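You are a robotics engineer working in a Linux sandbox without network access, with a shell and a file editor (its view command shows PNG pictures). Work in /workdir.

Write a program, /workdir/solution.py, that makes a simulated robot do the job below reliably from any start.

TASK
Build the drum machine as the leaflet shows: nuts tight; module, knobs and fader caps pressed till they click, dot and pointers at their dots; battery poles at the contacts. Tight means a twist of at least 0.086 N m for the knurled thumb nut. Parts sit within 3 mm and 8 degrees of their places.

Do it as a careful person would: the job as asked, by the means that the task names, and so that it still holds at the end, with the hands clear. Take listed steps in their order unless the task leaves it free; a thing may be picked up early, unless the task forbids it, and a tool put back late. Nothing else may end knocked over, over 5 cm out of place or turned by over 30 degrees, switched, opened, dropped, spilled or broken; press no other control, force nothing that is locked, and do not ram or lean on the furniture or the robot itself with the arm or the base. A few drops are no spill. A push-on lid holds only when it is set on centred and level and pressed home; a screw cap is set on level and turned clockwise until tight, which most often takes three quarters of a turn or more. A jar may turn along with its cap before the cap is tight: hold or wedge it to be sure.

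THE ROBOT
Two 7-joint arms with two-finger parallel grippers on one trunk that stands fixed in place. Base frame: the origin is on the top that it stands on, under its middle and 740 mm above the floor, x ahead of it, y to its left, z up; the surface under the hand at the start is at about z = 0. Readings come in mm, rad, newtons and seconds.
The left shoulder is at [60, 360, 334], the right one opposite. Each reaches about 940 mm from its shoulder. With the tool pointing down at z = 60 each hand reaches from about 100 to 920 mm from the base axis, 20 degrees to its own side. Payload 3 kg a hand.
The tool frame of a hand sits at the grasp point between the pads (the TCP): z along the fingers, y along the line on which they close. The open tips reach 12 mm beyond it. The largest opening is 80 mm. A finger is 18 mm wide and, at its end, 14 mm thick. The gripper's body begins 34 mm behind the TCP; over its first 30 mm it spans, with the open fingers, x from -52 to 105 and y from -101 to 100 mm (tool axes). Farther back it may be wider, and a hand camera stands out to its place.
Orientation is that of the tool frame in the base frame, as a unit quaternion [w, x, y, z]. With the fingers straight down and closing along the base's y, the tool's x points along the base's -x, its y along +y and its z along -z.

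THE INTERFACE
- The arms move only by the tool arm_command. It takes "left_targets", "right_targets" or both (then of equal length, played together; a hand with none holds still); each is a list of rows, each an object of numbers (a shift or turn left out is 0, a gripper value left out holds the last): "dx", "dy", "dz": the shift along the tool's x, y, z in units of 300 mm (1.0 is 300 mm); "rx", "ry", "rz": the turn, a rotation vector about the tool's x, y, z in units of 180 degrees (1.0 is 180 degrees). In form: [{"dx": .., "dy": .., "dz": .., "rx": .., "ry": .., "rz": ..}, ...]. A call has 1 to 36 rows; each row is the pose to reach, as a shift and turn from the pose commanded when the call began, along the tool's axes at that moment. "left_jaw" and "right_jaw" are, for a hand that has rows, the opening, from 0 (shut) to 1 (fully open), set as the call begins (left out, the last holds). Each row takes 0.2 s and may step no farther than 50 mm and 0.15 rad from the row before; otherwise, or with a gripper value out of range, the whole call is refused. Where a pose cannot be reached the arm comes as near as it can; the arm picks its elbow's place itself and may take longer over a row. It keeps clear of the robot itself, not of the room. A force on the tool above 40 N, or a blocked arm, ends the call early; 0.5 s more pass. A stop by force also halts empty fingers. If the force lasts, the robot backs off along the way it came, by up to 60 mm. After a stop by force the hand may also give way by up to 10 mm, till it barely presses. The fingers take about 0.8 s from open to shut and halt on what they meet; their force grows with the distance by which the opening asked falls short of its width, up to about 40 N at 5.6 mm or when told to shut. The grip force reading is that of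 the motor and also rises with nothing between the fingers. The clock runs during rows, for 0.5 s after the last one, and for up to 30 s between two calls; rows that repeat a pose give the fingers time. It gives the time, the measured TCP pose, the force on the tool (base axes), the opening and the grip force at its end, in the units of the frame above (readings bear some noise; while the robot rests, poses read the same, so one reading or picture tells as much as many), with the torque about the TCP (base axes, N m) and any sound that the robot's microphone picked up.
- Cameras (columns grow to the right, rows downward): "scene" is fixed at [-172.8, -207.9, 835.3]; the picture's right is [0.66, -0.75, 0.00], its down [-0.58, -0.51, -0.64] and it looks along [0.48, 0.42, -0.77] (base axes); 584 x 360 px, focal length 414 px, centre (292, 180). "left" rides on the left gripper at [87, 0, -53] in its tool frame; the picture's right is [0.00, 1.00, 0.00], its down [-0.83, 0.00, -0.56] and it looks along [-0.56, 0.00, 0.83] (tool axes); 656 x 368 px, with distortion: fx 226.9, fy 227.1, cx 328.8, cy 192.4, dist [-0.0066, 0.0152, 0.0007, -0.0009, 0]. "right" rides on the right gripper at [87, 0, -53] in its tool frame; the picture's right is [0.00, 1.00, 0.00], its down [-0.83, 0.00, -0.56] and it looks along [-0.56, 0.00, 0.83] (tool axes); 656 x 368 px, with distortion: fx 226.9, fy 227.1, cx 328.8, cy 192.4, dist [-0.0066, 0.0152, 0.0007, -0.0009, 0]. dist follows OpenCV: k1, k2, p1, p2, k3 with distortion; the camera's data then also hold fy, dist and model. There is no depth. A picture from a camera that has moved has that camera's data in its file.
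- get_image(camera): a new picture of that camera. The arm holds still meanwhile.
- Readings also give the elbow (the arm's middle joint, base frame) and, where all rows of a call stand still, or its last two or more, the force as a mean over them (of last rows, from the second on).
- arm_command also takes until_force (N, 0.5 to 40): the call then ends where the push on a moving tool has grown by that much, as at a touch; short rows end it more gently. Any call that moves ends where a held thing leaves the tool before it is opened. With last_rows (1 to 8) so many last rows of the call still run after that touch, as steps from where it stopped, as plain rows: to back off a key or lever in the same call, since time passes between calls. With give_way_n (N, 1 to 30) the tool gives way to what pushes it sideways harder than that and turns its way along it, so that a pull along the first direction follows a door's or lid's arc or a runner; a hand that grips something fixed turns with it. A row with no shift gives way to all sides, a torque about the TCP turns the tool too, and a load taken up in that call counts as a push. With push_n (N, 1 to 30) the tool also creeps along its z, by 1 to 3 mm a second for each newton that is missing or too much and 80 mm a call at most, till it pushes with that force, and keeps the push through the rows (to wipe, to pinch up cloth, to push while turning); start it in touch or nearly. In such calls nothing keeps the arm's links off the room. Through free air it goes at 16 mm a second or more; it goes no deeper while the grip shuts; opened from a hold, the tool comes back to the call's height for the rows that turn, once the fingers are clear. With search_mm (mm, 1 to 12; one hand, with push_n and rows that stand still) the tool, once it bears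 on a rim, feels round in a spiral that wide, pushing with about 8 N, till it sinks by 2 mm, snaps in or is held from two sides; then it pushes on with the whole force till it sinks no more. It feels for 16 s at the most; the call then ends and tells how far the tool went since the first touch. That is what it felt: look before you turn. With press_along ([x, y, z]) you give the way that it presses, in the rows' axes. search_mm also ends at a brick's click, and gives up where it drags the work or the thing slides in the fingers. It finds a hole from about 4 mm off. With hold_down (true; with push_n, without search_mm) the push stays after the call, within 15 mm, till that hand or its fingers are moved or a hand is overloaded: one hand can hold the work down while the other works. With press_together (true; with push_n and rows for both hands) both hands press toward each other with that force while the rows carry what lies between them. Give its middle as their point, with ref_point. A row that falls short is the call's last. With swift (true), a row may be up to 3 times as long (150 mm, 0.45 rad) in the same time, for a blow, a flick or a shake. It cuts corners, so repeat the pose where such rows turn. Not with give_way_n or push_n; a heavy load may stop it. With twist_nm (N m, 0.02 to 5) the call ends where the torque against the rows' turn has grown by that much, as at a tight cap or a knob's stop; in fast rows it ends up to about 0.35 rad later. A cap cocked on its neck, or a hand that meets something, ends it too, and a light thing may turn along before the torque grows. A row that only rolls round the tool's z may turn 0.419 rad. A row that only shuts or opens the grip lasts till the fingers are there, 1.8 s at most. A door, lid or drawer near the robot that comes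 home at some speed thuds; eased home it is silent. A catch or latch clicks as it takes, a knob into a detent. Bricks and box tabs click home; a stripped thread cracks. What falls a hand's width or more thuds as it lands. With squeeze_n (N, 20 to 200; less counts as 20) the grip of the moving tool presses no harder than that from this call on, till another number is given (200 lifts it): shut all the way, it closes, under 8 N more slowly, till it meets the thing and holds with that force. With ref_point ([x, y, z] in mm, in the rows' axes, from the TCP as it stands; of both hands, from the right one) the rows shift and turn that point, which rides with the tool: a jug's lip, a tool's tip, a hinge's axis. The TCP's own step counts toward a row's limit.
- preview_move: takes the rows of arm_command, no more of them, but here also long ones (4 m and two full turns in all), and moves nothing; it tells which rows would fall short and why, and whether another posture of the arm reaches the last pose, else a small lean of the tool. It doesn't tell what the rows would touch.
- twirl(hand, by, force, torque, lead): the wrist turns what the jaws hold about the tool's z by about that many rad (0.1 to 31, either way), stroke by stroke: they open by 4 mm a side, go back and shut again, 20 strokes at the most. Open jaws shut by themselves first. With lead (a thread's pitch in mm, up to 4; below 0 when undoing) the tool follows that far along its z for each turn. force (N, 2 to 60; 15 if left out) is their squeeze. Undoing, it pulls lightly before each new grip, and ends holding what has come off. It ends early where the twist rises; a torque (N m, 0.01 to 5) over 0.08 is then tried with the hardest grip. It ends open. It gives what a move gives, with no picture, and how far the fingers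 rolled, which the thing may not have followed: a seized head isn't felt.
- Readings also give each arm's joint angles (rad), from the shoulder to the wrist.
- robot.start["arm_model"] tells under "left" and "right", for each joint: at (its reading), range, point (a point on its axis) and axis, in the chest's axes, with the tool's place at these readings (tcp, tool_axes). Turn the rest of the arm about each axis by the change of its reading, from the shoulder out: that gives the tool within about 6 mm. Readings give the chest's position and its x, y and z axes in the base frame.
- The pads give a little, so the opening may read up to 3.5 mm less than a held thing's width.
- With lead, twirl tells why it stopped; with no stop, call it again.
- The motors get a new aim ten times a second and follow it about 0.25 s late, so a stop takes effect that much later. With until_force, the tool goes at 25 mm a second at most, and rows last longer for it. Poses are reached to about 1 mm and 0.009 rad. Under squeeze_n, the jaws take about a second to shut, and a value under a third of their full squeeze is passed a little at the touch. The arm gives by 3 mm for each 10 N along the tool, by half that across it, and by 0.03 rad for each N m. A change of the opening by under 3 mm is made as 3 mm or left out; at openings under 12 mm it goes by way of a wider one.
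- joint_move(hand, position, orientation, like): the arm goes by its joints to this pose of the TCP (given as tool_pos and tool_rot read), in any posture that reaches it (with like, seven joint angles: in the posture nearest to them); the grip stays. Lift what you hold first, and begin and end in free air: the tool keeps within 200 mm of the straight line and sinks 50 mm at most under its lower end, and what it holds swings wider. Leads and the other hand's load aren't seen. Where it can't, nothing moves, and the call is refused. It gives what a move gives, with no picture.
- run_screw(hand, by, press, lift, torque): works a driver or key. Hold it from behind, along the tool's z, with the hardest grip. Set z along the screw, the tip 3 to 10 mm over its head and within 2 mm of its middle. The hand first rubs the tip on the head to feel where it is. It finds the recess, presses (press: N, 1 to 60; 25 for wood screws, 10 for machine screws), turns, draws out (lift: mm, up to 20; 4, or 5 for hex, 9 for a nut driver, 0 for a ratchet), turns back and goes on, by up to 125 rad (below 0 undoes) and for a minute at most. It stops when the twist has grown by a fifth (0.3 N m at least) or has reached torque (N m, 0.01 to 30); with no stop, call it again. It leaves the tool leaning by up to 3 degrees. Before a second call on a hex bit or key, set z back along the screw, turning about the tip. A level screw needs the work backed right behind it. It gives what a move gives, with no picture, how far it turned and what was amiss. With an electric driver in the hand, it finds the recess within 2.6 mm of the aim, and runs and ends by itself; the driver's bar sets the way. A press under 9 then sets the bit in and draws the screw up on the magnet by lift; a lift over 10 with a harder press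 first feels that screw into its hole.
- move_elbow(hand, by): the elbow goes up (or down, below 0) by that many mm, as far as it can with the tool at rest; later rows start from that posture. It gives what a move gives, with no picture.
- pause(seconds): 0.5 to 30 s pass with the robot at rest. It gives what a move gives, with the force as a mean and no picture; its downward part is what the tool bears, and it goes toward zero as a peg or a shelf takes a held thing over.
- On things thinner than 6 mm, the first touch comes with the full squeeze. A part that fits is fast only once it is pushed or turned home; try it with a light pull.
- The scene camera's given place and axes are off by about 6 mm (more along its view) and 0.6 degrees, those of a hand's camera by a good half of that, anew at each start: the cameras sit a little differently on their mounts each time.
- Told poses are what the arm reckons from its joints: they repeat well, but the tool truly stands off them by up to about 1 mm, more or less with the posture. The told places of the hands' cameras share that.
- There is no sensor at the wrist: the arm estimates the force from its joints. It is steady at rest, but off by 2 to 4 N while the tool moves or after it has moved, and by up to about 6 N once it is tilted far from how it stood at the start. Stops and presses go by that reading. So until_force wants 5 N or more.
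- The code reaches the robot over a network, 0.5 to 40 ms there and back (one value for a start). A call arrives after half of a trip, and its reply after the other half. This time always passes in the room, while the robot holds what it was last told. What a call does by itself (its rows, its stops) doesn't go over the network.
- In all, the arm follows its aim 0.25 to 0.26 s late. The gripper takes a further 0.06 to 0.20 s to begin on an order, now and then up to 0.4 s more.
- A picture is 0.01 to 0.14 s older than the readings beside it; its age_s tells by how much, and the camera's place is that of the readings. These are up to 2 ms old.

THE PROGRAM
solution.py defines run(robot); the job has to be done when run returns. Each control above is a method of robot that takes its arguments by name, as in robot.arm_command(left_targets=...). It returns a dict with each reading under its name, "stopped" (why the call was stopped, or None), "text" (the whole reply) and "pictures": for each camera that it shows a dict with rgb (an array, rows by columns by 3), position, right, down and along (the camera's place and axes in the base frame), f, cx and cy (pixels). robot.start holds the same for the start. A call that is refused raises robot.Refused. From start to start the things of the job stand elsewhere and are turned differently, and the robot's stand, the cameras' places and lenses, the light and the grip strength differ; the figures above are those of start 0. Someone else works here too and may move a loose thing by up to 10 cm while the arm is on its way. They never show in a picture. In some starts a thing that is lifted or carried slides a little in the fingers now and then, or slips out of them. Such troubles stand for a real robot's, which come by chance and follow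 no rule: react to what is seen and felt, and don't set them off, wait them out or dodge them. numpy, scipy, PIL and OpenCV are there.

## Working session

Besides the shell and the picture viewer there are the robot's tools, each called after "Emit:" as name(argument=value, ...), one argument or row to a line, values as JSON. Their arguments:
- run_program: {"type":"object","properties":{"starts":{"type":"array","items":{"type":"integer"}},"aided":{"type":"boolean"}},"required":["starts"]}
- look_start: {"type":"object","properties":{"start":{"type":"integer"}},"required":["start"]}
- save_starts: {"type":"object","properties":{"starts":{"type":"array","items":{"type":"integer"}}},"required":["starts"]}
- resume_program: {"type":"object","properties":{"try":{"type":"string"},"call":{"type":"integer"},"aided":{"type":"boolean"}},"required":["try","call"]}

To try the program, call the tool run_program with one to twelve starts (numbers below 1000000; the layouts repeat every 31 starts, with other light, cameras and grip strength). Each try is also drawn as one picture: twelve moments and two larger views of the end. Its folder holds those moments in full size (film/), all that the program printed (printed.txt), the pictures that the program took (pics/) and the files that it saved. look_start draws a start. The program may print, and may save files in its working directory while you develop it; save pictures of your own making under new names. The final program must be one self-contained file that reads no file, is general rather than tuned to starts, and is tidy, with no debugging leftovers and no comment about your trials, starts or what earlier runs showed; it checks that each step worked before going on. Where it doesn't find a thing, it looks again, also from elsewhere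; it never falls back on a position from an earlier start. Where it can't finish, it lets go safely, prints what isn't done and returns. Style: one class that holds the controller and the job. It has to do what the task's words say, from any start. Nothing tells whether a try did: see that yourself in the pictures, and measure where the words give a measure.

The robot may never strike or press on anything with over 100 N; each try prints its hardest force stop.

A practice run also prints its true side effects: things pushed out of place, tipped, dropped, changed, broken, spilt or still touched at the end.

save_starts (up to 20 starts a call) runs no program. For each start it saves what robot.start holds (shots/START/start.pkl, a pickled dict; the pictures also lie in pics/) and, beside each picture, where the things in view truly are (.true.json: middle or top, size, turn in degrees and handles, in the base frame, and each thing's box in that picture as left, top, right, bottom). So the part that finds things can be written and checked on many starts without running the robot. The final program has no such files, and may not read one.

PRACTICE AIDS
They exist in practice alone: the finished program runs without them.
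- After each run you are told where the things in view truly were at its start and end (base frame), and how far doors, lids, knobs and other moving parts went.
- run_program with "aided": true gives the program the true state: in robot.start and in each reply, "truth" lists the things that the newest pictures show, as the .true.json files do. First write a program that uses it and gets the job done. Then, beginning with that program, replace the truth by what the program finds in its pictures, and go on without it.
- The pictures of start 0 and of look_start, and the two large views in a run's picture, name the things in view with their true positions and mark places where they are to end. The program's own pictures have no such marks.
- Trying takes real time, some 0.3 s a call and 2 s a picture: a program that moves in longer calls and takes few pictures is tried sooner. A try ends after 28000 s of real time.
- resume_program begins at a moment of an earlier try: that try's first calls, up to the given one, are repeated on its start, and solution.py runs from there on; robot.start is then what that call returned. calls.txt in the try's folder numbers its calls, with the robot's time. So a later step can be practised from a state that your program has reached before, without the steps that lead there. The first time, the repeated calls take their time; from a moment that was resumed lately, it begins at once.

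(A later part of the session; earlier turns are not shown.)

```bash
cd /workdir && cat src/40_vision.py src/45_case.py
```

```text
    # ------------------------------------------------------------------ pictures and model fits

    def _snap(self, camera):
        picture = self.robot.get_image(camera=camera)["pictures"][camera]
        rgb = picture["rgb"].astype(np.float32)
        view = SimpleNamespace(
            camera=camera, rgb=cv2.GaussianBlur(rgb, (0, 0), 0.6),
            light=cv2.GaussianBlur((rgb / 255) ** GAMMA, (0, 0), 0.6),
            centre=np.array(picture["position"], float),
            axes=np.stack([picture["right"], picture["down"], picture["along"]], 1),
            focal=np.array([picture["f"], picture.get("fy", picture["f"])]),
            middle=np.array([picture["cx"], picture["cy"]]),
            dist=np.array(picture.get("dist", np.zeros(5)), float), tool=None, width=0.0)
        if camera in HANDS:
            view.tool, view.width = self._tool(camera), self.state[camera + "_width"]
        return view

    def _eye(self, view, mount=None):
        """Place and axes of a view's camera, corrected by how it sits on its mount."""
        mount = self.mount[view.camera] if mount is None else mount
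        return view.centre + view.axes @ mount[:3], view.axes @ cv2.Rodrigues(np.radians(mount[3:]))[0]

    def _project(self, view, points, mount=None):
        """Pixels of points; those behind or far beside the camera land far outside the picture."""
        centre, axes = self._eye(view, mount)
        local = (np.asarray(points) - centre) @ axes
        depth = np.maximum(local[..., 2], 1.0)
        x, y = local[..., 0] / depth, local[..., 1] / depth
        k1, k2, p1, p2, k3 = view.dist
        square = np.minimum(x * x + y * y, 3.2)
        gain = 1 + square * (k1 + square * (k2 + square * k3))
        near = square < 3.2
        bent = np.stack([x * gain + near * (2 * p1 * x * y + p2 * (square + 2 * x * x)),
                         y * gain + near * (2 * p2 * x * y + p1 * (square + 2 * y * y))], -1)
        return np.clip(bent * view.focal + view.middle, -5000, 5000)

    def _backproject(self, view, pixel, height):
        """The point at a height that a pixel shows."""
        (fx, fy), (cx, cy) = view.focal, view.middle
        lens = np.array([[fx, 0, cx], [0, fy, cy], [0, 0, 1]])
        x, y = cv2.undistortPoints(np.array([[pixel]], float), lens, view.dist)[0, 0]
        centre, axes = self._eye(view)
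        ray = axes @ [x, y, 1.0]
        return centre + ray * (height - centre[2]) / min(ray[2], -1e-3)

    def _paint(self, view, hulls, grow=0):
        """Mask of the pixels covered by convex point sets."""
        mask = np.zeros(view.rgb.shape[:2], np.uint8)
        for points in hulls:
            pixels = cv2.convexHull(np.round(self._project(view, points) * 8).astype(np.int32))
            cv2.fillConvexPoly(mask, pixels, 1, shift=3)
        if grow:
            mask = cv2.dilate(mask, np.ones((2 * grow + 1,) * 2, np.uint8))
        return mask > 0

    def _hulls(self, kind, pose):
        return [self._apply(pose, self._corners(solid)) for solid in SOLIDS[kind]]

    def _finger_mask(self, view):
        """Pixels hidden by the camera's own fingers."""
        if view.tool is None:
            return np.zeros(view.rgb.shape[:2], bool)
        pieces = [[(9, 0, 12), (9, 14, 12), (9, 0, -5), (9, 14, -5)],
                  [(9, 8, -5), (9, 15, -5), (11, 10, -22), (11, 27, -22), (11, 10, -45), (11, 27, -45)]]
        return self._paint(view, [
            self._apply(view.tool, [(face * x, side * (y + view.width / 2), z)
                                    for x, y, z in piece for face in (1, -1)])
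            for piece in pieces for side in (1, -1)], grow=3)

    @staticmethod
    def _sample(image, pixels):
        pixels = np.asarray(pixels, np.float32)
        return cv2.remap(image, pixels[..., 0], pixels[..., 1], cv2.INTER_LINEAR,
                         borderMode=cv2.BORDER_REPLICATE)

    @staticmethod
    def _lookup(mask, pixels, outside):
        """A mask's values at pixels, and a given value at or beyond the picture's border."""
        column, row = np.moveaxis(np.round(pixels).astype(int), -1, 0)
        within = (column > 2) & (column < mask.shape[1] - 3) & (row > 2) & (row < mask.shape[0] - 3)
        return np.where(within, mask[row * within, column * within], outside)

    def _silhouette(self, view, solids, pose, spacing=1.5):
        """Edge points, in a part's frame, of the outline that its solids have in this view."""
        eye = self._apply(np.linalg.inv(pose), self._eye(view)[0])
        outlines = []
        for length, width, foot, top, x, y, radius in solids:
            core = self._corners((length - 2 * radius, max(0, width - 2 * radius), foot + radius, top - radius, x, y))
            pixels = self._project(view, self._apply(pose, core)).astype(np.float32)
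            order = cv2.convexHull(pixels, clockwise=True, returnPoints=False)[:, 0]
            rows = self._along(core[order], spacing, margin=1.0 if width else 0.0)
            out = np.cross(rows[:, :3] - eye, rows[:, 3:])
            rows[:, :3] += radius * out / np.linalg.norm(out, axis=1, keepdims=True)
            outlines.append(rows)
        if len(solids) > 1:
            flat = [self._project(view, self._apply(pose, self._corners(solid))) for solid in solids]
            hulls = [cv2.convexHull(pixels.astype(np.float32)) for pixels in flat]
            for index, rows in enumerate(outlines):
                outlines[index] = rows[[
                    all(cv2.pointPolygonTest(hull, pixel, True) < -1 for hull in hulls[:index] + hulls[index + 1:])
                    for pixel in self._project(view, self._apply(pose, rows[:, :3])).tolist()]]
        return np.vstack(outlines)

    def _edge_hits(self, view, image, pose, edges, reach, hidden, mount):
        """Searches across each model edge for the step in the picture that belongs to it.

        In an image of one channel the inner side has to be the brighter one; in a colour image
        the step is sought between the colours on its two sides.
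        """
        pixels = self._project(view, self._apply(pose, edges[:, :3]), mount)
        way = self._project(view, self._apply(pose, edges[:, :3] + 0.2 * edges[:, 3:]), mount) - pixels
        way /= np.linalg.norm(way, axis=1, keepdims=True) + 1e-9
        out = np.c_[-way[:, 1], way[:, 0]]
        offsets = np.arange(-reach - 1.5, reach + 1.51, 0.25)
        across = pixels[:, None] + offsets[:, None] * out[:, None]
        profile = sum(self._sample(image, across + step * way[:, None]) for step in (-1, 0, 1)) / 3
        level = profile.reshape(len(profile), -1).mean(1) + 0.004
        profile = (profile.T * 255 / GAMMA * level ** (1 / GAMMA - 1)).T
        if profile.ndim == 3:
            contrast = profile[:, :4].mean(1) - profile[:, -4:].mean(1)
            contrast /= np.linalg.norm(contrast, axis=1, keepdims=True) + 1e-6
            profile = np.einsum("nkc,nc->nk", profile, contrast)
        fall = profile[:, :-8] - profile[:, 8:]
        best = fall.argmax(1)
        peak = np.clip(best, 2, fall.shape[1] - 3)
        before, top, after = (fall[np.arange(len(peak)), peak + step] for step in (-2, 0, 2))
        offset = offsets[4 + peak] + 0.25 * (before - after) / np.minimum(before - 2 * top + after, -1e-3)
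        visible = ~self._lookup(hidden, pixels, True)
        return SimpleNamespace(edges=edges, pixels=pixels + offset[:, None] * out, out=out, visible=visible,
                               good=visible & (best == peak) & (top > 7))

    def _fit(self, shots, pose, freedoms, reaches, mount=None, stiffness=0.0):
        """Fits a pose, and a camera's mount if one is given, to the edges in some pictures.

        A shot is (view, image, function giving the model's edges for a pose, hidden pixels), and
        the freedoms are twists. Returns the pose, the mount and the share of edges that match.
        """
        freedoms = np.array(freedoms, float).reshape(-1, 6)
        count = len(freedoms)
        values = np.zeros(count + (0 if mount is None else 6))
        prior = np.r_[np.full(count, stiffness), [0.1] * 3, [1.0] * 3][:len(values)] + 1e-3

        def unpack(values):
            return (self._twisted(pose, values[:count] @ freedoms),
                    None if mount is None else mount + values[count:])

        def misses(values):
            placed, seat = unpack(values)
            return np.concatenate([
                ((self._project(shot[0], self._apply(placed, hit.edges[hit.good, :3]), seat)
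                  - hit.pixels[hit.good]) * hit.out[hit.good]).sum(1) for shot, hit in zip(shots, hits)])

        for reach in reaches:
            placed, seat = unpack(values)
            hits = [self._edge_hits(view, image, placed, edges(placed), reach, hidden, seat)
                    for view, image, edges, hidden in shots]
            for _ in range(3):
                miss = misses(values)
                slope = np.stack([(misses(values + step) - miss) / 0.01 for step in 0.01 * np.eye(len(values))], 1)
                weight = 1 / (1 + (miss / max(0.5, reach / 4)) ** 2)
                values = values - np.linalg.solve((slope.T * weight) @ slope + np.diag(prior),
                                                  (slope.T * weight) @ miss + prior * values)
        matched = int((np.abs(misses(values)) < 1.0).sum())
        placed, seat = unpack(values)
        return SimpleNamespace(pose=placed, mount=seat, matched=matched,
                               share=matched / max(1, sum(hit.visible.sum() for hit in hits)))


    # ------------------------------------------------------------------ models to fit

    def _part_shot(self, view, kind, hide=()):
        hidden = self._finger_mask(view) | self._paint(view, hide, grow=2)
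        if kind == "plate":
            return view, view.light.min(2), lambda pose: self._plate_edges(view, pose), hidden
        return view, view.light, lambda pose: self._silhouette(view, SOLIDS[kind], pose), hidden

    def _plate_edges(self, view, pose):
        """The plate's printed dots, and those edges of its face that hide their own walls."""
        top = SOLIDS["plate"][0][3]
        openings = [self._ring(32.2, 32.2, x, y, top) for x, y in SWITCHES]
        openings += [self._ring(5.3, 60.3, x, 0.0, top) for x in FADERS]
        rows = np.vstack([self._along(self._ring(*SOLIDS["plate"][0][:2], z=top), 4.0, margin=2.0)]
                         + [self._along(ring[::-1], 2.5, margin=1.0) for ring in openings]
                         + [self._along(self._ring(8.4, 0, x, y, top)[::-1], 2.0) for x, y in SHAFTS])
        toward = self._apply(np.linalg.inv(pose), self._eye(view)[0]) - rows[:, :3]
        rows = rows[toward[:, 0] * rows[:, 4] < toward[:, 1] * rows[:, 3]]
        return np.vstack([rows] + [self._along(self._ring(4.1, 0, x, 82.75, top)[::-2], 2.0) for x, _ in SHAFTS])

    def _board_edges(self):
        """Outlines of the bright things on the case's board."""
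        rings = [self._ring(15.7, 15.7, x, y, 30.3) for x, y in SWITCHES]
        rings += [self._ring(9.4, 71.4, x, 0.0, 32.7) for x in FADERS]
        rings.append(self._ring(37.6, 17.7, *SOCKET, 21.6))
        straight = [self._along(ring, 3.0, margin=2.0) for ring in rings]
        round_ = [self._along(self._ring(15.1, 0, x, y, 30.3), 3.0) for x, y in SHAFTS]
        return np.vstack(straight + round_)

    def _case_shots(self, view, hide=()):
        hidden = self._finger_mask(view) | self._paint(view, hide, grow=2)
        board = self._board_edges()
        return [(view, view.light, lambda pose: self._silhouette(view, SOLIDS["case"], pose, 4.0), hidden),
                (view, view.light[..., 0].copy(), lambda pose: board, hidden)]
```

```bash
cd /workdir && cat src/48_find.py src/50_survey.py src/99_run.py
```

```text
    # ------------------------------------------------------------------ finding things

    def _tint(self, view):
        """Adds to a view how its pixels differ from the table: in red, in blue and in brightness.

        The three are logarithms, and the first two, taken against green, give hue and saturation.
        """
        if hasattr(view, "tint"):
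            return view
        logs = np.log(view.rgb + 6)
        tint = np.dstack([logs[..., 0] - logs[..., 1], logs[..., 2] - logs[..., 1], logs.mean(2)])
        if view.camera not in self.table_tint:
            counts, reds, blues = np.histogram2d(tint[..., 0].ravel(), tint[..., 1].ravel(), 40,
                                                 [(-0.35, 0.02), (-0.6, -0.1)])
            red, blue = np.unravel_index(ndimage.gaussian_filter(counts, 1.5).argmax(), counts.shape)
            like = np.hypot(tint[..., 0] - reds[red], tint[..., 1] - blues[blue]) < 0.07
            self.table_tint[view.camera] = np.median(tint[like], 0)
        view.tint = tint - self.table_tint[view.camera]
        view.saturation = np.hypot(view.tint[..., 0], view.tint[..., 1])
        view.hue = np.degrees(np.arctan2(view.tint[..., 1], view.tint[..., 0]))
        view.fingers = self._finger_mask(view)
        view.table = (view.saturation < 0.09) & (np.abs(view.tint[..., 2] + 0.3) < 0.9) & ~view.fingers
        view.table = cv2.medianBlur(view.table.astype(np.uint8), 3) > 0
        if view.table.mean() > 0.1:
            view.tint[..., 2] -= np.median(view.tint[view.table, 2])
        return view

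    def _coloured(self, view, colour):
        if colour == "black":
            return (view.saturation < 0.3) & (view.tint[..., 2] < -0.25) & ~view.table & ~view.fingers
        low, high, least = COLOURS[colour]
        mask = ((view.hue - low) % 360 < high - low) & (view.saturation > least) & ~view.fingers
        return mask & ~self._coloured(view, "red") if colour == "orange" else mask

    def _blobs(self, view, colour):
        """The patches of a colour, each with its convex outline and the share of table around it."""
        size = int(np.clip(2 * view.focal[0] / view.centre[2], 1, 4))
        kernel = cv2.getStructuringElement(cv2.MORPH_ELLIPSE, (2 * size + 1,) * 2)
        mask = cv2.morphologyEx(self._coloured(view, colour).astype(np.uint8), cv2.MORPH_CLOSE, kernel)
        mask = cv2.morphologyEx(mask, cv2.MORPH_OPEN, cv2.getStructuringElement(cv2.MORPH_CROSS, (3, 3)))
        for contour in cv2.findContours(mask, cv2.RETR_LIST, cv2.CHAIN_APPROX_SIMPLE)[0]:
            hull = cv2.convexHull(contour)[:, 0].astype(np.float32)
            area = cv2.contourArea(hull)
            if area > 14 and -cv2.contourArea(contour, oriented=True) > 0.6 * area:
                moments = cv2.moments(hull)
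                middle = np.array([moments["m10"], moments["m01"]]) / moments["m00"]
                rim = self._along(np.c_[hull - middle, np.zeros(len(hull))], 2.0)[:, :2]
                rim += rim / np.linalg.norm(rim, axis=1, keepdims=True) * (2.5 + size)
                free = self._lookup(view.table, middle + rim, False).mean()
                yield SimpleNamespace(hull=hull, area=area, middle=middle, free=free)

    def _match(self, view, blob, kind, level=0.0):
        """The pose in which a part that stands at some level covers a patch best, and how well."""
        corners = np.vstack([self._corners(solid) for solid in COLOURED.get(kind, SOLIDS[kind])])
        inside = corners.mean(0)
        place = self._backproject(view, blob.middle, level + inside[2])
        best = 0.0, None
        for yaw in range(0, SYMMETRY[kind] or 1, 6):
            pose = self._pose(yaw=yaw)
            pose[:3, 3] = place - pose[:3, :3] @ inside
            hull = cv2.convexHull(self._project(view, self._apply(pose, corners)).astype(np.float32))
            area = cv2.contourArea(hull)
            if not 0.35 < blob.area / max(area, 1) < 2.2:
                break
            common = cv2.intersectConvexConvex(hull, blob.hull)[0]
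            best = max(best, (common / (area + blob.area - common), pose), key=lambda pair: pair[0])
        if best[1] is None or kind not in MARKS:
            return best
        return best[0], self._faced(view, kind, best[1], inside)

    def _faced(self, view, kind, pose, about=(0.0, 0.0, 0.0)):
        """The pose turned, among those that look alike, so that the part's mark is where it shows."""
        points, tint = MARKS[kind]
        poses = [pose @ self._pose(*about, yaw) @ self._pose(*-np.array(about))
                 for yaw in range(0, 360, SYMMETRY[kind] or 1)]
        pixels = self._project(view, np.array([self._apply(pose, points) for pose in poses]))
        shown = self._sample(view.tint, pixels).mean(1) @ tint
        return poses[ndimage.gaussian_filter1d(shown, len(shown) / 72, mode="wrap").argmax()]

    def _sightings(self, view, sorts=STOCK):
        """The small parts that a view shows on the table."""
        self._tint(view)
        found = []
        for colour in sorted({colour for _, colour in sorts}):
            for blob in self._blobs(view, colour):
                for kind in [kind for kind, own in sorts if own == colour and blob.free > 0.3]:
                    cover, pose = self._match(view, blob, kind)
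                    if cover > 0.45:
                        found.append(SimpleNamespace(kind=kind, colour=colour, pose=pose, view=view,
                                                     score=cover * min(1.0, 0.3 + blob.free)))
        return found

    def _parts_in(self, views, sorts=STOCK):
        """The small parts that several views agree on, the surest first."""
        sightings = sorted((seen for view in views for seen in self._sightings(view, sorts)),
                           key=lambda seen: -seen.score)
        parts = []
        while sightings:
            part = sightings[0]
            same = [seen for seen in sightings if self._sort(seen) == self._sort(part) and self._apart(seen, part) < 16]
            sightings = [seen for seen in sightings if not any(seen is other for other in same)]
            weights = [seen.score * (seen.view.centre[2] / np.linalg.norm(seen.view.centre - seen.pose[:3, 3])) ** 4
                       for seen in same]
            place = np.average([seen.pose[:3, 3] for seen in same], 0, weights)
            part = SimpleNamespace(kind=part.kind, colour=part.colour, pose=same[np.argmax(weights)].pose.copy(),
                                   score=sum(seen.score for seen in same))
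            part.pose[:3, 3] = place
            for view in views:
                pixel = self._project(view, place + [0, 0, 8])
                if not any(seen.view is view for seen in same) and not self._lookup(view.fingers, pixel, True):
                    part.score -= 0.6 if self._lookup(view.table, pixel, False) else 0.2
            parts.append(part)
        kept = []
        for part in sorted(parts, key=lambda part: -part.score - (part.kind == "battery")):
            if part.score > 0.3 and all(self._distance(other, part.pose[:3, 3]) > 6 for other in kept):
                kept.append(part)
        return kept

    @staticmethod
    def _sort(part):
        return part.kind, part.colour

    @staticmethod
    def _apart(one, other):
        return np.linalg.norm(one.pose[:2, 3] - other.pose[:2, 3])

    def _grid(self, height):
        """The middles of the map's cells, at a height."""
        cells = np.moveaxis(np.indices(MAP_SHAPE), 0, -1) * MAP_CELL + MAP_CORNER
        return np.dstack([cells, np.full(MAP_SHAPE, height)])

    def _rectangles(self, views, length, width, height, count):
        """The poses in which a rectangle at some height best fills a gap in the table that views show."""
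        grid = self._grid(height)
        pixels = [self._project(self._tint(view), grid) for view in views]
        table = np.any([self._lookup(view.table, at, False) for view, at in zip(views, pixels)], 0)
        seen = np.any([~self._lookup(view.fingers, at, True) for view, at in zip(views, pixels)], 0)
        filled = np.where(table, -1.0, seen).astype(np.float32)
        around = np.moveaxis(np.indices((71, 71)) - 35, 0, -1) * MAP_CELL
        yaws = np.arange(0, 180, 3)
        scores = []
        for yaw in yaws:
            out = (np.abs(around @ self._pose(yaw=yaw)[:2, :2]) - [length / 2, width / 2]).max(2)
            kernel = np.where(out < -20, 0.15, np.clip(-out / 5, -1, 1) * (out < 15)).astype(np.float32)
            scores.append(cv2.filter2D(filled, -1, kernel / np.abs(kernel).sum()))
        best = np.max(scores, 0)
        peaks = np.argwhere((best == ndimage.maximum_filter(best, 9)) & (best > 0.3))
        peaks = sorted(map(tuple, peaks), key=lambda cell: -best[cell])[:count]
        return [self._pose(*grid[cell][:2], 0.0, yaws[np.argmax(scores, 0)[cell]]) for cell in peaks]

    def _find_large(self, kind, views):
        """The empty case or the loose plate: the best fit among the gaps of its size, or None."""
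        length, width, height = (234.0, 186.0, 30.0) if kind == "case" else (208.0, 180.0, 3.0)
        fits = []
        for guess in self._rectangles(views, length, width, height, 4):
            showing = sorted(views, key=lambda view: -self._showing(view, guess))[:2]
            for view in showing:
                shots = self._case_shots(view) if kind == "case" else [self._part_shot(view, kind)]
                fits += [self._fit(shots, guess @ self._pose(yaw=yaw), ON_TABLE, (7, 5, 3, 2, 2)) for yaw in (0, 180)]
        best = max(fits, key=lambda fit: fit.share * fit.matched, default=None)
        return best and best.share > 0.45 and SimpleNamespace(kind=kind, colour=None, pose=best.pose, score=best.share)

    def _showing(self, view, pose):
        """How much of a large thing a view shows, and how squarely."""
        points = self._apply(pose, [(x, y, 20) for x in range(-100, 101, 40) for y in range(-80, 81, 40)])
        shown = ~self._lookup(self._tint(view).fingers, self._project(view, points), True)
        return shown.mean() ** 2 * view.centre[2] / np.linalg.norm(view.centre - pose[:3, 3])

    def _carve(self, views):
        """Takes out of the map all that lies on or above the lines of sight to the bare table."""
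        for view in views:
            patches = ndimage.label(ndimage.binary_erosion(self._tint(view).table, np.ones((3, 3))))[0]
            bare = (patches > 0) & (np.bincount(patches.ravel())[patches] > 2500)
            cells = np.argwhere(self.solid)
            points = np.c_[cells[:, 1:] * MAP_CELL + MAP_CORNER, MAP_LEVELS[cells[:, 0]]]
            passed = self._lookup(bare, self._project(view, points), False) & (points[:, 2] < view.centre[2] - 30)
            self.solid[tuple(cells[passed].T)] = False
            self.solid = np.logical_and.accumulate(self.solid)
        ground = self._grid(0.0)
        depths = np.flatnonzero((~self.solid[0]).sum(1) >= 12)
        self.wall = max(self.wall, ground[depths.max(initial=0), 0, 0])
        own = ground[..., 0] < 60
        for arm in self.arms.values():
            own |= np.linalg.norm(ground[..., :2] - arm.shoulder[:2], axis=2) < 100
        self.solid[:, own | (np.linalg.norm(ground, axis=2) < 90)] = False
        for thing in self._things():
            small = thing.kind in SYMMETRY
            covered = self._distance(thing, ground) < (14 if small else 22)
            self.solid[:, covered & ~(small & self.solid[MAP_LEVELS == 70][0])] = False
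        for level, solid in zip(self.distances, self.solid):
            level[:] = (cv2.distanceTransform((~solid).astype(np.uint8), cv2.DIST_L2, 5) - 0.5) * MAP_CELL

    # ------------------------------------------------------------------ survey

    def _rise(self):
        """Takes both hands from where they start to a height that clears all that stands about."""
        for hand in HANDS:
            x, _, z = self.aim[hand][:3, 3]
            self._line(hand, self._shifted(self.aim[hand], x=min(0, 590 - x), z=max(0, 370 - z)), rest=0)

    def _take_over(self, hand, point):
        """Gets the other arm out of the way of work at a point."""
        self._park(self._other(hand), point)

    def _survey(self):
        """Maps the room, finds the kit and calibrates both cameras."""
        self._rise()
        views = []
        for hand in HANDS:
            self._take_over(hand, np.array([320.0, 60.0]))
            views += filter(None, [self._look(hand, x, y) for x, y in SURVEY_SPOTS[hand]])
        self.case = self._find_large("case", views)
        if not self.case:
            raise self.Trouble("the case is not to be seen")
        self._carve(views)
        for hand in reversed(HANDS):
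            self._calibrate(hand, [view for view in views if view.camera == hand])
        self.loose = list(filter(None, [self._find_large("plate", views)]))
        for part in self._parts_in(views):
            if sum(self._sort(part) == self._sort(other) for other in self.loose) < STOCK[self._sort(part)]:
                self.loose.append(part)
        self.solid[:] = True
        self._carve(views)

    def _calibrate(self, hand, views):
        """Finds how a hand's camera sits on its mount, from several sides of the empty case."""
        self._take_over(hand, self.case.pose[:3, 3])
        views = [view for view in views if self._showing(view, self.case.pose) > 0.4]
        goals = []
        for yaw in range(0, 360, 45):
            for x, y in [(0, 0), (60, 0), (-60, 0), (0, 50), (0, -50)]:
                goal = self._reach(hand, [self.case.pose @ self._down(x, y, 115, yaw)], near=self._joints(hand))
                if goal:
                    goal.cost += np.hypot(x, y) / 100
                    goals.append(goal)
        for _ in range(2):
            goal = self._cheapest(goals)
            if not goal:
                raise self.Trouble(f"the {hand} camera cannot get over the case")
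            self._travel(goal)
            self._settle(hand)
            views.append(self._snap(hand))
            for other in goals:
                other.cost += 3 * (1 + goal.pose[:3, 0] @ other.pose[:3, 0])
        shots = [self._case_shots(view)[1] for view in views]
        rough = self._fit(shots[:-2] or shots, self.case.pose, ON_TABLE, (7, 5, 3, 2), np.zeros(6))
        fit = self._fit(shots, rough.pose, ON_TABLE, (12, 8, 6, 4, 3, 2, 2), rough.mount)
        if fit.share < 0.5:
            raise self.Trouble(f"the {hand} camera's pictures of the case do not agree")
        self.case.pose, self.mount[hand] = fit.pose, fit.mount

    def _settle(self, hand):
        self._play(hand, [self.aim[hand]])


def run(robot):
    DrumMachineBuilder(robot).build()
```

```bash
cd /workdir && cat dev/base.py dev/xlib.py dev/e16.py tmp/off.py tmp/m4.py tmp/truth.py lg.sh
```

```text
import pickle, time, traceback
np.set_printoptions(precision=2, suppress=True, linewidth=220)


class Spy:
    def __init__(self, robot):
        self.inner = robot

    def __getattr__(self, name):
        return getattr(self.inner, name)

    def get_image(self, **k):
        self.last = self.inner.get_image(**k)
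        return self.last


class Dev(DrumMachineBuilder):
    def __init__(self, robot):
        self.f = open('log.txt', 'w'); self.pics = []; self.tag = ''; self.t0 = time.time(); self.ncall = 0
        self.truth = robot.start.get('truth')
        super().__init__(Spy(robot))

    def log(self, *a):
        print(*a, file=self.f, flush=True)

    def show(self, pose):
        tilt = np.degrees(np.arccos(np.clip(abs(pose[2, 2]), 0, 1)))
        return f"{pose[:3, 3]} y{self._yaw(pose):.1f} t{tilt:.1f}"

    def _call(self, control, **arguments):
        t = time.time()
        hand = arguments.get('hand') or ('left' if 'left_targets' in arguments else 'right')
        opts = {k: (len(v) if k.endswith('targets') else (round(v * 80, 1) if k.endswith('jaw') else v)) for k, v in arguments.items() if k not in ('hand', 'orientation', 'like', 'position')}
        try:
            r = super()._call(control, **arguments)
        except self.Trouble as e:
            self.log('   REFUSED', control, opts, e); raise
        self.ncall += 1
        extra = ' | '.join(l for l in r['text'].split('\n') if not l.startswith(('left_', 'right_', 'chest', 'clock', 'left joints', 'right joints', 'truth')))
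        self.log(f"  #{self.ncall} {control[:5]} {hand[0]} {opts} -> {self.show(self._tool(hand))} F{r[hand+'_force']} T{r[hand+'_torque']} w{r[hand+'_width']} g{r[hand+'_grip_force']} q{self._joints(hand)} t{r['clock']:.0f} r{time.time()-t:.1f}", ('STOP ' + str(r['stopped'])) if r['stopped'] else '', extra)
        return r

    def _snap(self, camera):
        view = super()._snap(camera)
        self.ncall += 1
        self.truth = self.robot.last.get('truth')
        keep = SimpleNamespace(**vars(view)); keep.rgb = self.robot.last['pictures'][camera]['rgb']; keep.tag = self.tag; keep.truth = self.truth
        keep.mount = self.mount[camera].copy(); keep.case = self.case
        keep.joints = {h: self._joints(h) for h in HANDS}; keep.tools = {h: self._tool(h) for h in HANDS}
        view.index = keep.index = len(self.pics)
        self.log(f"  #{self.ncall} pic {len(self.pics)} {camera} {self.tag}")
        self.pics.append(keep)
        return view

    def save(self):
        pickle.dump(self.pics, open('pics.pkl', 'wb'))

    def main(self):
        self.build()


def run(robot):
    job = JOB(robot)
    try:
        job.main()
    except Exception:
        job.log(traceback.format_exc()); print(traceback.format_exc()[-600:])
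    finally:
        job.log('real time', round(time.time() - job.t0), 'cpu', round(time.process_time()), 'calls', job.ncall)
        job.save()


JOB = Dev


PL = np.eye(6)[[0, 1, 5]]
XY = np.eye(6)[[0, 1]]


class X(Dev):
    def go(self, hand, pose):
        qs = self._solve(hand, pose)
        cost = self._strain(hand, qs) + 0.05 * np.abs(qs - self._joints(hand)).sum(1)
        return self._swing(hand, pose, qs[cost.argmin()])

    def true(self, name, k=0):
        t = [t for t in self.truth if name in t['name']][k]
        return self._pose(t['centre'][0], t['centre'][1], 0, t['yaw'])

    def logtruth(self, *names):
        for t in self.truth or []:
            if any(n in t['name'] for n in names):
                self.log('    TRUTH', t['name'], t['centre'], t['yaw'], t['tilt'], t['foot_top_z'])

    def pic(self, hand, tag):
        self.tag = tag
        return self._snap(hand)

    def calib(self, hand, case, yaws):
        E = self._board_edges(); shots = []
        for yaw, z in yaws:
            self.go(hand, self._down(case[0, 3], case[1, 3], z, yaw))
            v = self.pic(hand, 'calib'); shots.append((v, v.rgb[..., 0].copy(), lambda p: E, self._finger_mask(v)))
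        f = self._fit(shots, case, PL, [8, 6, 4, 3, 2, 2], np.zeros(6))
        self.mount[hand], self.case = f.mount, f.pose
        self.log('CAL', hand, self.show(f.pose), f.mount.tolist(), f.share)

    def fitpart(self, v, kind, pose, free=PL, reaches=(5, 3, 2)):
        g = self._fit([self._part_shot(v, kind)], pose, free, reaches)
        self.log('FIT', kind, self.show(g.pose), g.matched, round(g.share, 2))
        return g.pose

    def fitcase(self, v, hide=()):
        g = self._fit(self._case_shots(v, hide), self.case, PL, [4, 2, 2])
        self.log('FIT case', self.show(g.pose), g.matched, round(g.share, 2))
        return g.pose

    def known5(self):
        self.mount['left'] = np.array([2.3, 0.55, -3.6, -0.12, -0.08, 0.06]); self.mount['right'] = np.array([-2.06, 0.26, -2.13, 0.26, 0.27, -0.21]); self.case = self._pose(311.0, 30.2, 0, -90.15)

    def grab(self, h, kind, p, width, tip, gyaw=0, free=PL, squeeze=None):
        p0 = p
        self.go(h, p @ self._down(0, 0, 120, gyaw))
        self._line(h, p @ self._down(0, 0, 55, gyaw), opening=min(80, width + 20))
        p = self.fitpart(self.pic(h, kind + ' hover'), kind, p, free)
        self._line(h, p @ self._down(0, 0, TIP + tip, gyaw))
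        self.pic(h, kind + ' before grip')
        self._jaws(h, 0, **({'squeeze_n': squeeze} if squeeze else {}))
        v = self.pic(h, kind + ' gripped')
        held = np.linalg.inv(self._tool(h)) @ p; held[1, 3] = 0
        self._line(h, self._shifted(self.aim[h], z=80))
        if self.state[h + '_width'] < 2: raise self.Trouble('lost')
        self.pic(h, kind + ' lifted')
        return held

    def bring(self, h, kind, held, tgt, z):
        r = self.go(h, self._shifted(tgt @ np.linalg.inv(held), z=60))
        if r['stopped']: raise self.Trouble('lost')
        self._line(h, self._shifted(tgt @ np.linalg.inv(held), z=z + 10))
        self.pic(h, kind + ' over seat')
        self._line(h, self._shifted(tgt @ np.linalg.inv(held), z=z))
        self.log('  err', self._between(tgt, self._tool(h) @ held))

    def steps(self, h, held, tgt, n, dz=2, fmax=12):
        for k in range(n):
            r = self._line(h, self._shifted(self.aim[h], z=-dz), rest=2)
            self.log('  err', self._between(tgt, self._tool(h) @ held))
            if r['stopped'] or r[h + '_force'][2] > fmax: break

    def fetch(self, h, kind, name, p, width, tip, tgt, z, gyaw=0, free=PL, sym=360, **k):
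        for _ in range(3):
            try:
                held = self.grab(h, kind, p, width, tip, gyaw, free, **k)
                self.bring(h, kind, held, tgt, z)
                return held
            except self.Trouble:
                self._line(h, self._shifted(self.aim[h], z=60), opening=80)
                self.pic(h, 'lost')
                ts = [t for t in self.truth if name in t['name']]
                t = min(ts, key=lambda t: np.hypot(*(np.array(t['centre'][:2]) - self._tool(h)[:2, 3])))
                self.log('LOST', t)
                y0 = self._yaw(p)
                p = self._pose(*t['centre'][:2], 0, y0 if sym == 0 else y0 + (t['yaw'] - y0 + sym / 2) % sym - sym / 2)

    def preview(self, h, pose):
        tw = self._between(self.aim[h], pose).reshape(2, 3) @ self.aim[h][:3, :3] / [[300.], [180.]]
        t = time.time()
        r = self.robot.preview_move(**{h + '_targets': [dict(zip(("dx", "dy", "dz", "rx", "ry", "rz"), tw.ravel().tolist()))]})
        self.log('PREVIEW', h, self.show(pose), r['text'][-230:].split('(row 1:')[-1], round(time.time() - t, 1))


class E(X):
    def _fit(self, shots, pose, freedoms, reaches, mount=None, **k):
        f = super()._fit(shots, pose, freedoms, reaches, mount, **k)
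        if mount is not None: self.log('CAL', len(shots), self.show(f.pose), f.mount, f.matched, round(f.share, 2))
        return f

    def _calibrate(self, hand, views):
        self.tag = 'calib'
        super()._calibrate(hand, views)

    def main(self):
        self.tag = 'survey'
        self._survey()
        self.logtruth('case')
        pickle.dump(dict(mount=self.mount, case=self.case, loose=self.loose, solid=self.solid, distances=self.distances.astype(np.float16), wall=self.wall, table_tint=self.table_tint), open('world.pkl', 'wb'))
        self.log('LOOSE', len(self.loose), [(p.kind, p.colour, round(p.score, 1)) for p in self.loose])


JOB = E
import sys,pickle,numpy as np,cv2
sys.path.insert(0,'/workdir/tmp')
from types import SimpleNamespace as NS
from core import *
from mont import mont
np.set_printoptions(precision=2, suppress=True, linewidth=220)
def builder(start=5,cls=DrumMachineBuilder):
    st=pickle.load(open(f'/workdir/shots/{start}/start.pkl','rb'))
    return cls(NS(start=st))
def blur(v):
    w=NS(**vars(v)); w.raw=v.rgb; w.rgb=cv2.GaussianBlur(v.rgb.astype(np.float32),(0,0),.6); w.light=cv2.GaussianBlur((v.rgb.astype(np.float32)/255)**2.2,(0,0),.6); return w
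def views(run):
    import glob
    d=glob.glob(f'/workdir/runs/{int(run):03d}_*')[0]
    return [blur(v) for v in pickle.load(open(d+'/pics.pkl','rb'))]
def oldview(p):
    T=np.eye(4); T[:3,3],T[:3,:3]=p[p['cam']+'_pose']
    return blur(NS(camera=p['cam'],rgb=p['rgb'],centre=np.array(p['position'],float),axes=np.stack([p['right'],p['down'],p['along']],1),focal=np.array([p['f'],p.get('fy',p['f'])]),middle=np.array([p['cx'],p['cy']]),dist=np.array(p.get('dist',np.zeros(5))),tool=T,width=p[p['cam']+'_w'],tag=p['tag']))
def gam(im,g=0.65): return (255*(np.clip(im,0,255)/255.)**g).astype(np.uint8)
def crop(b,v,centre,half=40,s=5,pts=(),g=.65,mount=None):
    u=b._project(v,centre,mount); x0,y0=u-half
    M=np.array([[s,0,-x0*s],[0,s,-y0*s]],float)
    im=np.ascontiguousarray(gam(cv2.warpAffine(v.raw,M,(int(2*half*s),)*2,flags=cv2.INTER_CUBIC),g)[...,::-1])
    for P,col in pts:
        for q in (b._project(v,P,mount) if P.shape[1]==3 else P): cv2.circle(im,(int(round((q[0]-x0)*s)),int(round((q[1]-y0)*s))),1,col,-1)
    return im
def ortho(b,v,pose,box,s=4,z=0,g=.65):
    x0,x1,y0,y1=box
    X,Y=np.meshgrid(x0+(np.arange(int((x1-x0)*s))+.5)/s,y1-(np.arange(int((y1-y0)*s))+.5)/s)
    uv=b._project(v,b._apply(pose,np.stack([X,Y,np.full_like(X,z)],-1))).astype(np.float32)
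    return np.ascontiguousarray(gam(cv2.remap(v.raw,uv[...,0],uv[...,1],cv2.INTER_CUBIC),g)[...,::-1])
def sh(b,p): return f"{p[:3,3]} y{b._yaw(p):.2f} t{np.degrees(np.arccos(min(1,abs(p[2,2])))):.1f}"
def sviews(run,s):
    return [blur(v) for v in pickle.load(open(f'/workdir/runs/{int(run):03d}_start{s}/pics.pkl','rb'))]
import glob
def world(s):
    d=sorted(glob.glob(f'/workdir/runs/0[23][07-9]_start{s}/world.pkl'))[-1]
    b=builder(s); vars(b).update(pickle.load(open(d,'rb'))); b.distances=b.distances.astype(np.float32)
    V=[blur(v) for v in pickle.load(open(d.replace('world','pics'),'rb'))]
    b.state=dict(b.state)
    for h in HANDS: b.state[h+'_joint angles']=(b._rest_posture(h,b.case.pose[:3,3])*b.arms[h].signs).tolist()
    return b,V
from off import *
# m4.py RUN START cols scale idx...
V=sviews(sys.argv[1],int(sys.argv[2])); cols=int(sys.argv[3]); sc=float(sys.argv[4]); idx=[int(a) for a in sys.argv[5:]]
mont([np.ascontiguousarray(gam(V[k].raw,.85)[::-1,::-1,::-1] if V[k].camera!='scene' else V[k].raw[...,::-1]) for k in idx],'/workdir/tmp/a.png',cols,sc,[f"{k} {V[k].camera} {V[k].tag}" for k in idx])
import json,glob,numpy as np
def things(s):
    out={}
    for c in ('scene','left','right'):
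        for t in json.load(open(f'/workdir/shots/{s}/pics/000_{c}.true.json'))['things']:
            out[(t['name'],tuple(t['centre']))]=t
    return list(out.values())
#!/bin/bash
# last (or given) run's log without joints/torques
d=$(ls -d /workdir/runs/${1:-}*_* | tail -1); echo $d
sed -E "s/ q\[[^]]*\]//; s/'(left|right)_targets': /n/; s/'(left|right)_jaw'/jaw/; s/arm_c //; s/ r[0-9]+\.[0-9]//; s/; the commanded pose is now the measured one//g" $d/log.txt
```

```bash
cd /workdir; ls runs
```

```text
003_start5
004_start5
005_start5
006_start5
007_start5
008_start5
009_start5
010_start5
011_start5
012_start5
013_start5
014_start5
015_start5
016_start5
017_start5
018_start5
019_start5
020_start5
021_start5
022_start5
023_start5
024_start5
025_start0
025_start1
025_start10
025_start11
025_start2
025_start3
025_start4
025_start5
025_start6
025_start7
025_start8
025_start9
026_start0
026_start17
026_start5
026_start8
027_start0
027_start1
027_start7
027_start8
028_start10
028_start11
028_start12
028_start13
028_start14
028_start15
028_start2
028_start3
028_start4
028_start5
028_start6
028_start9
```

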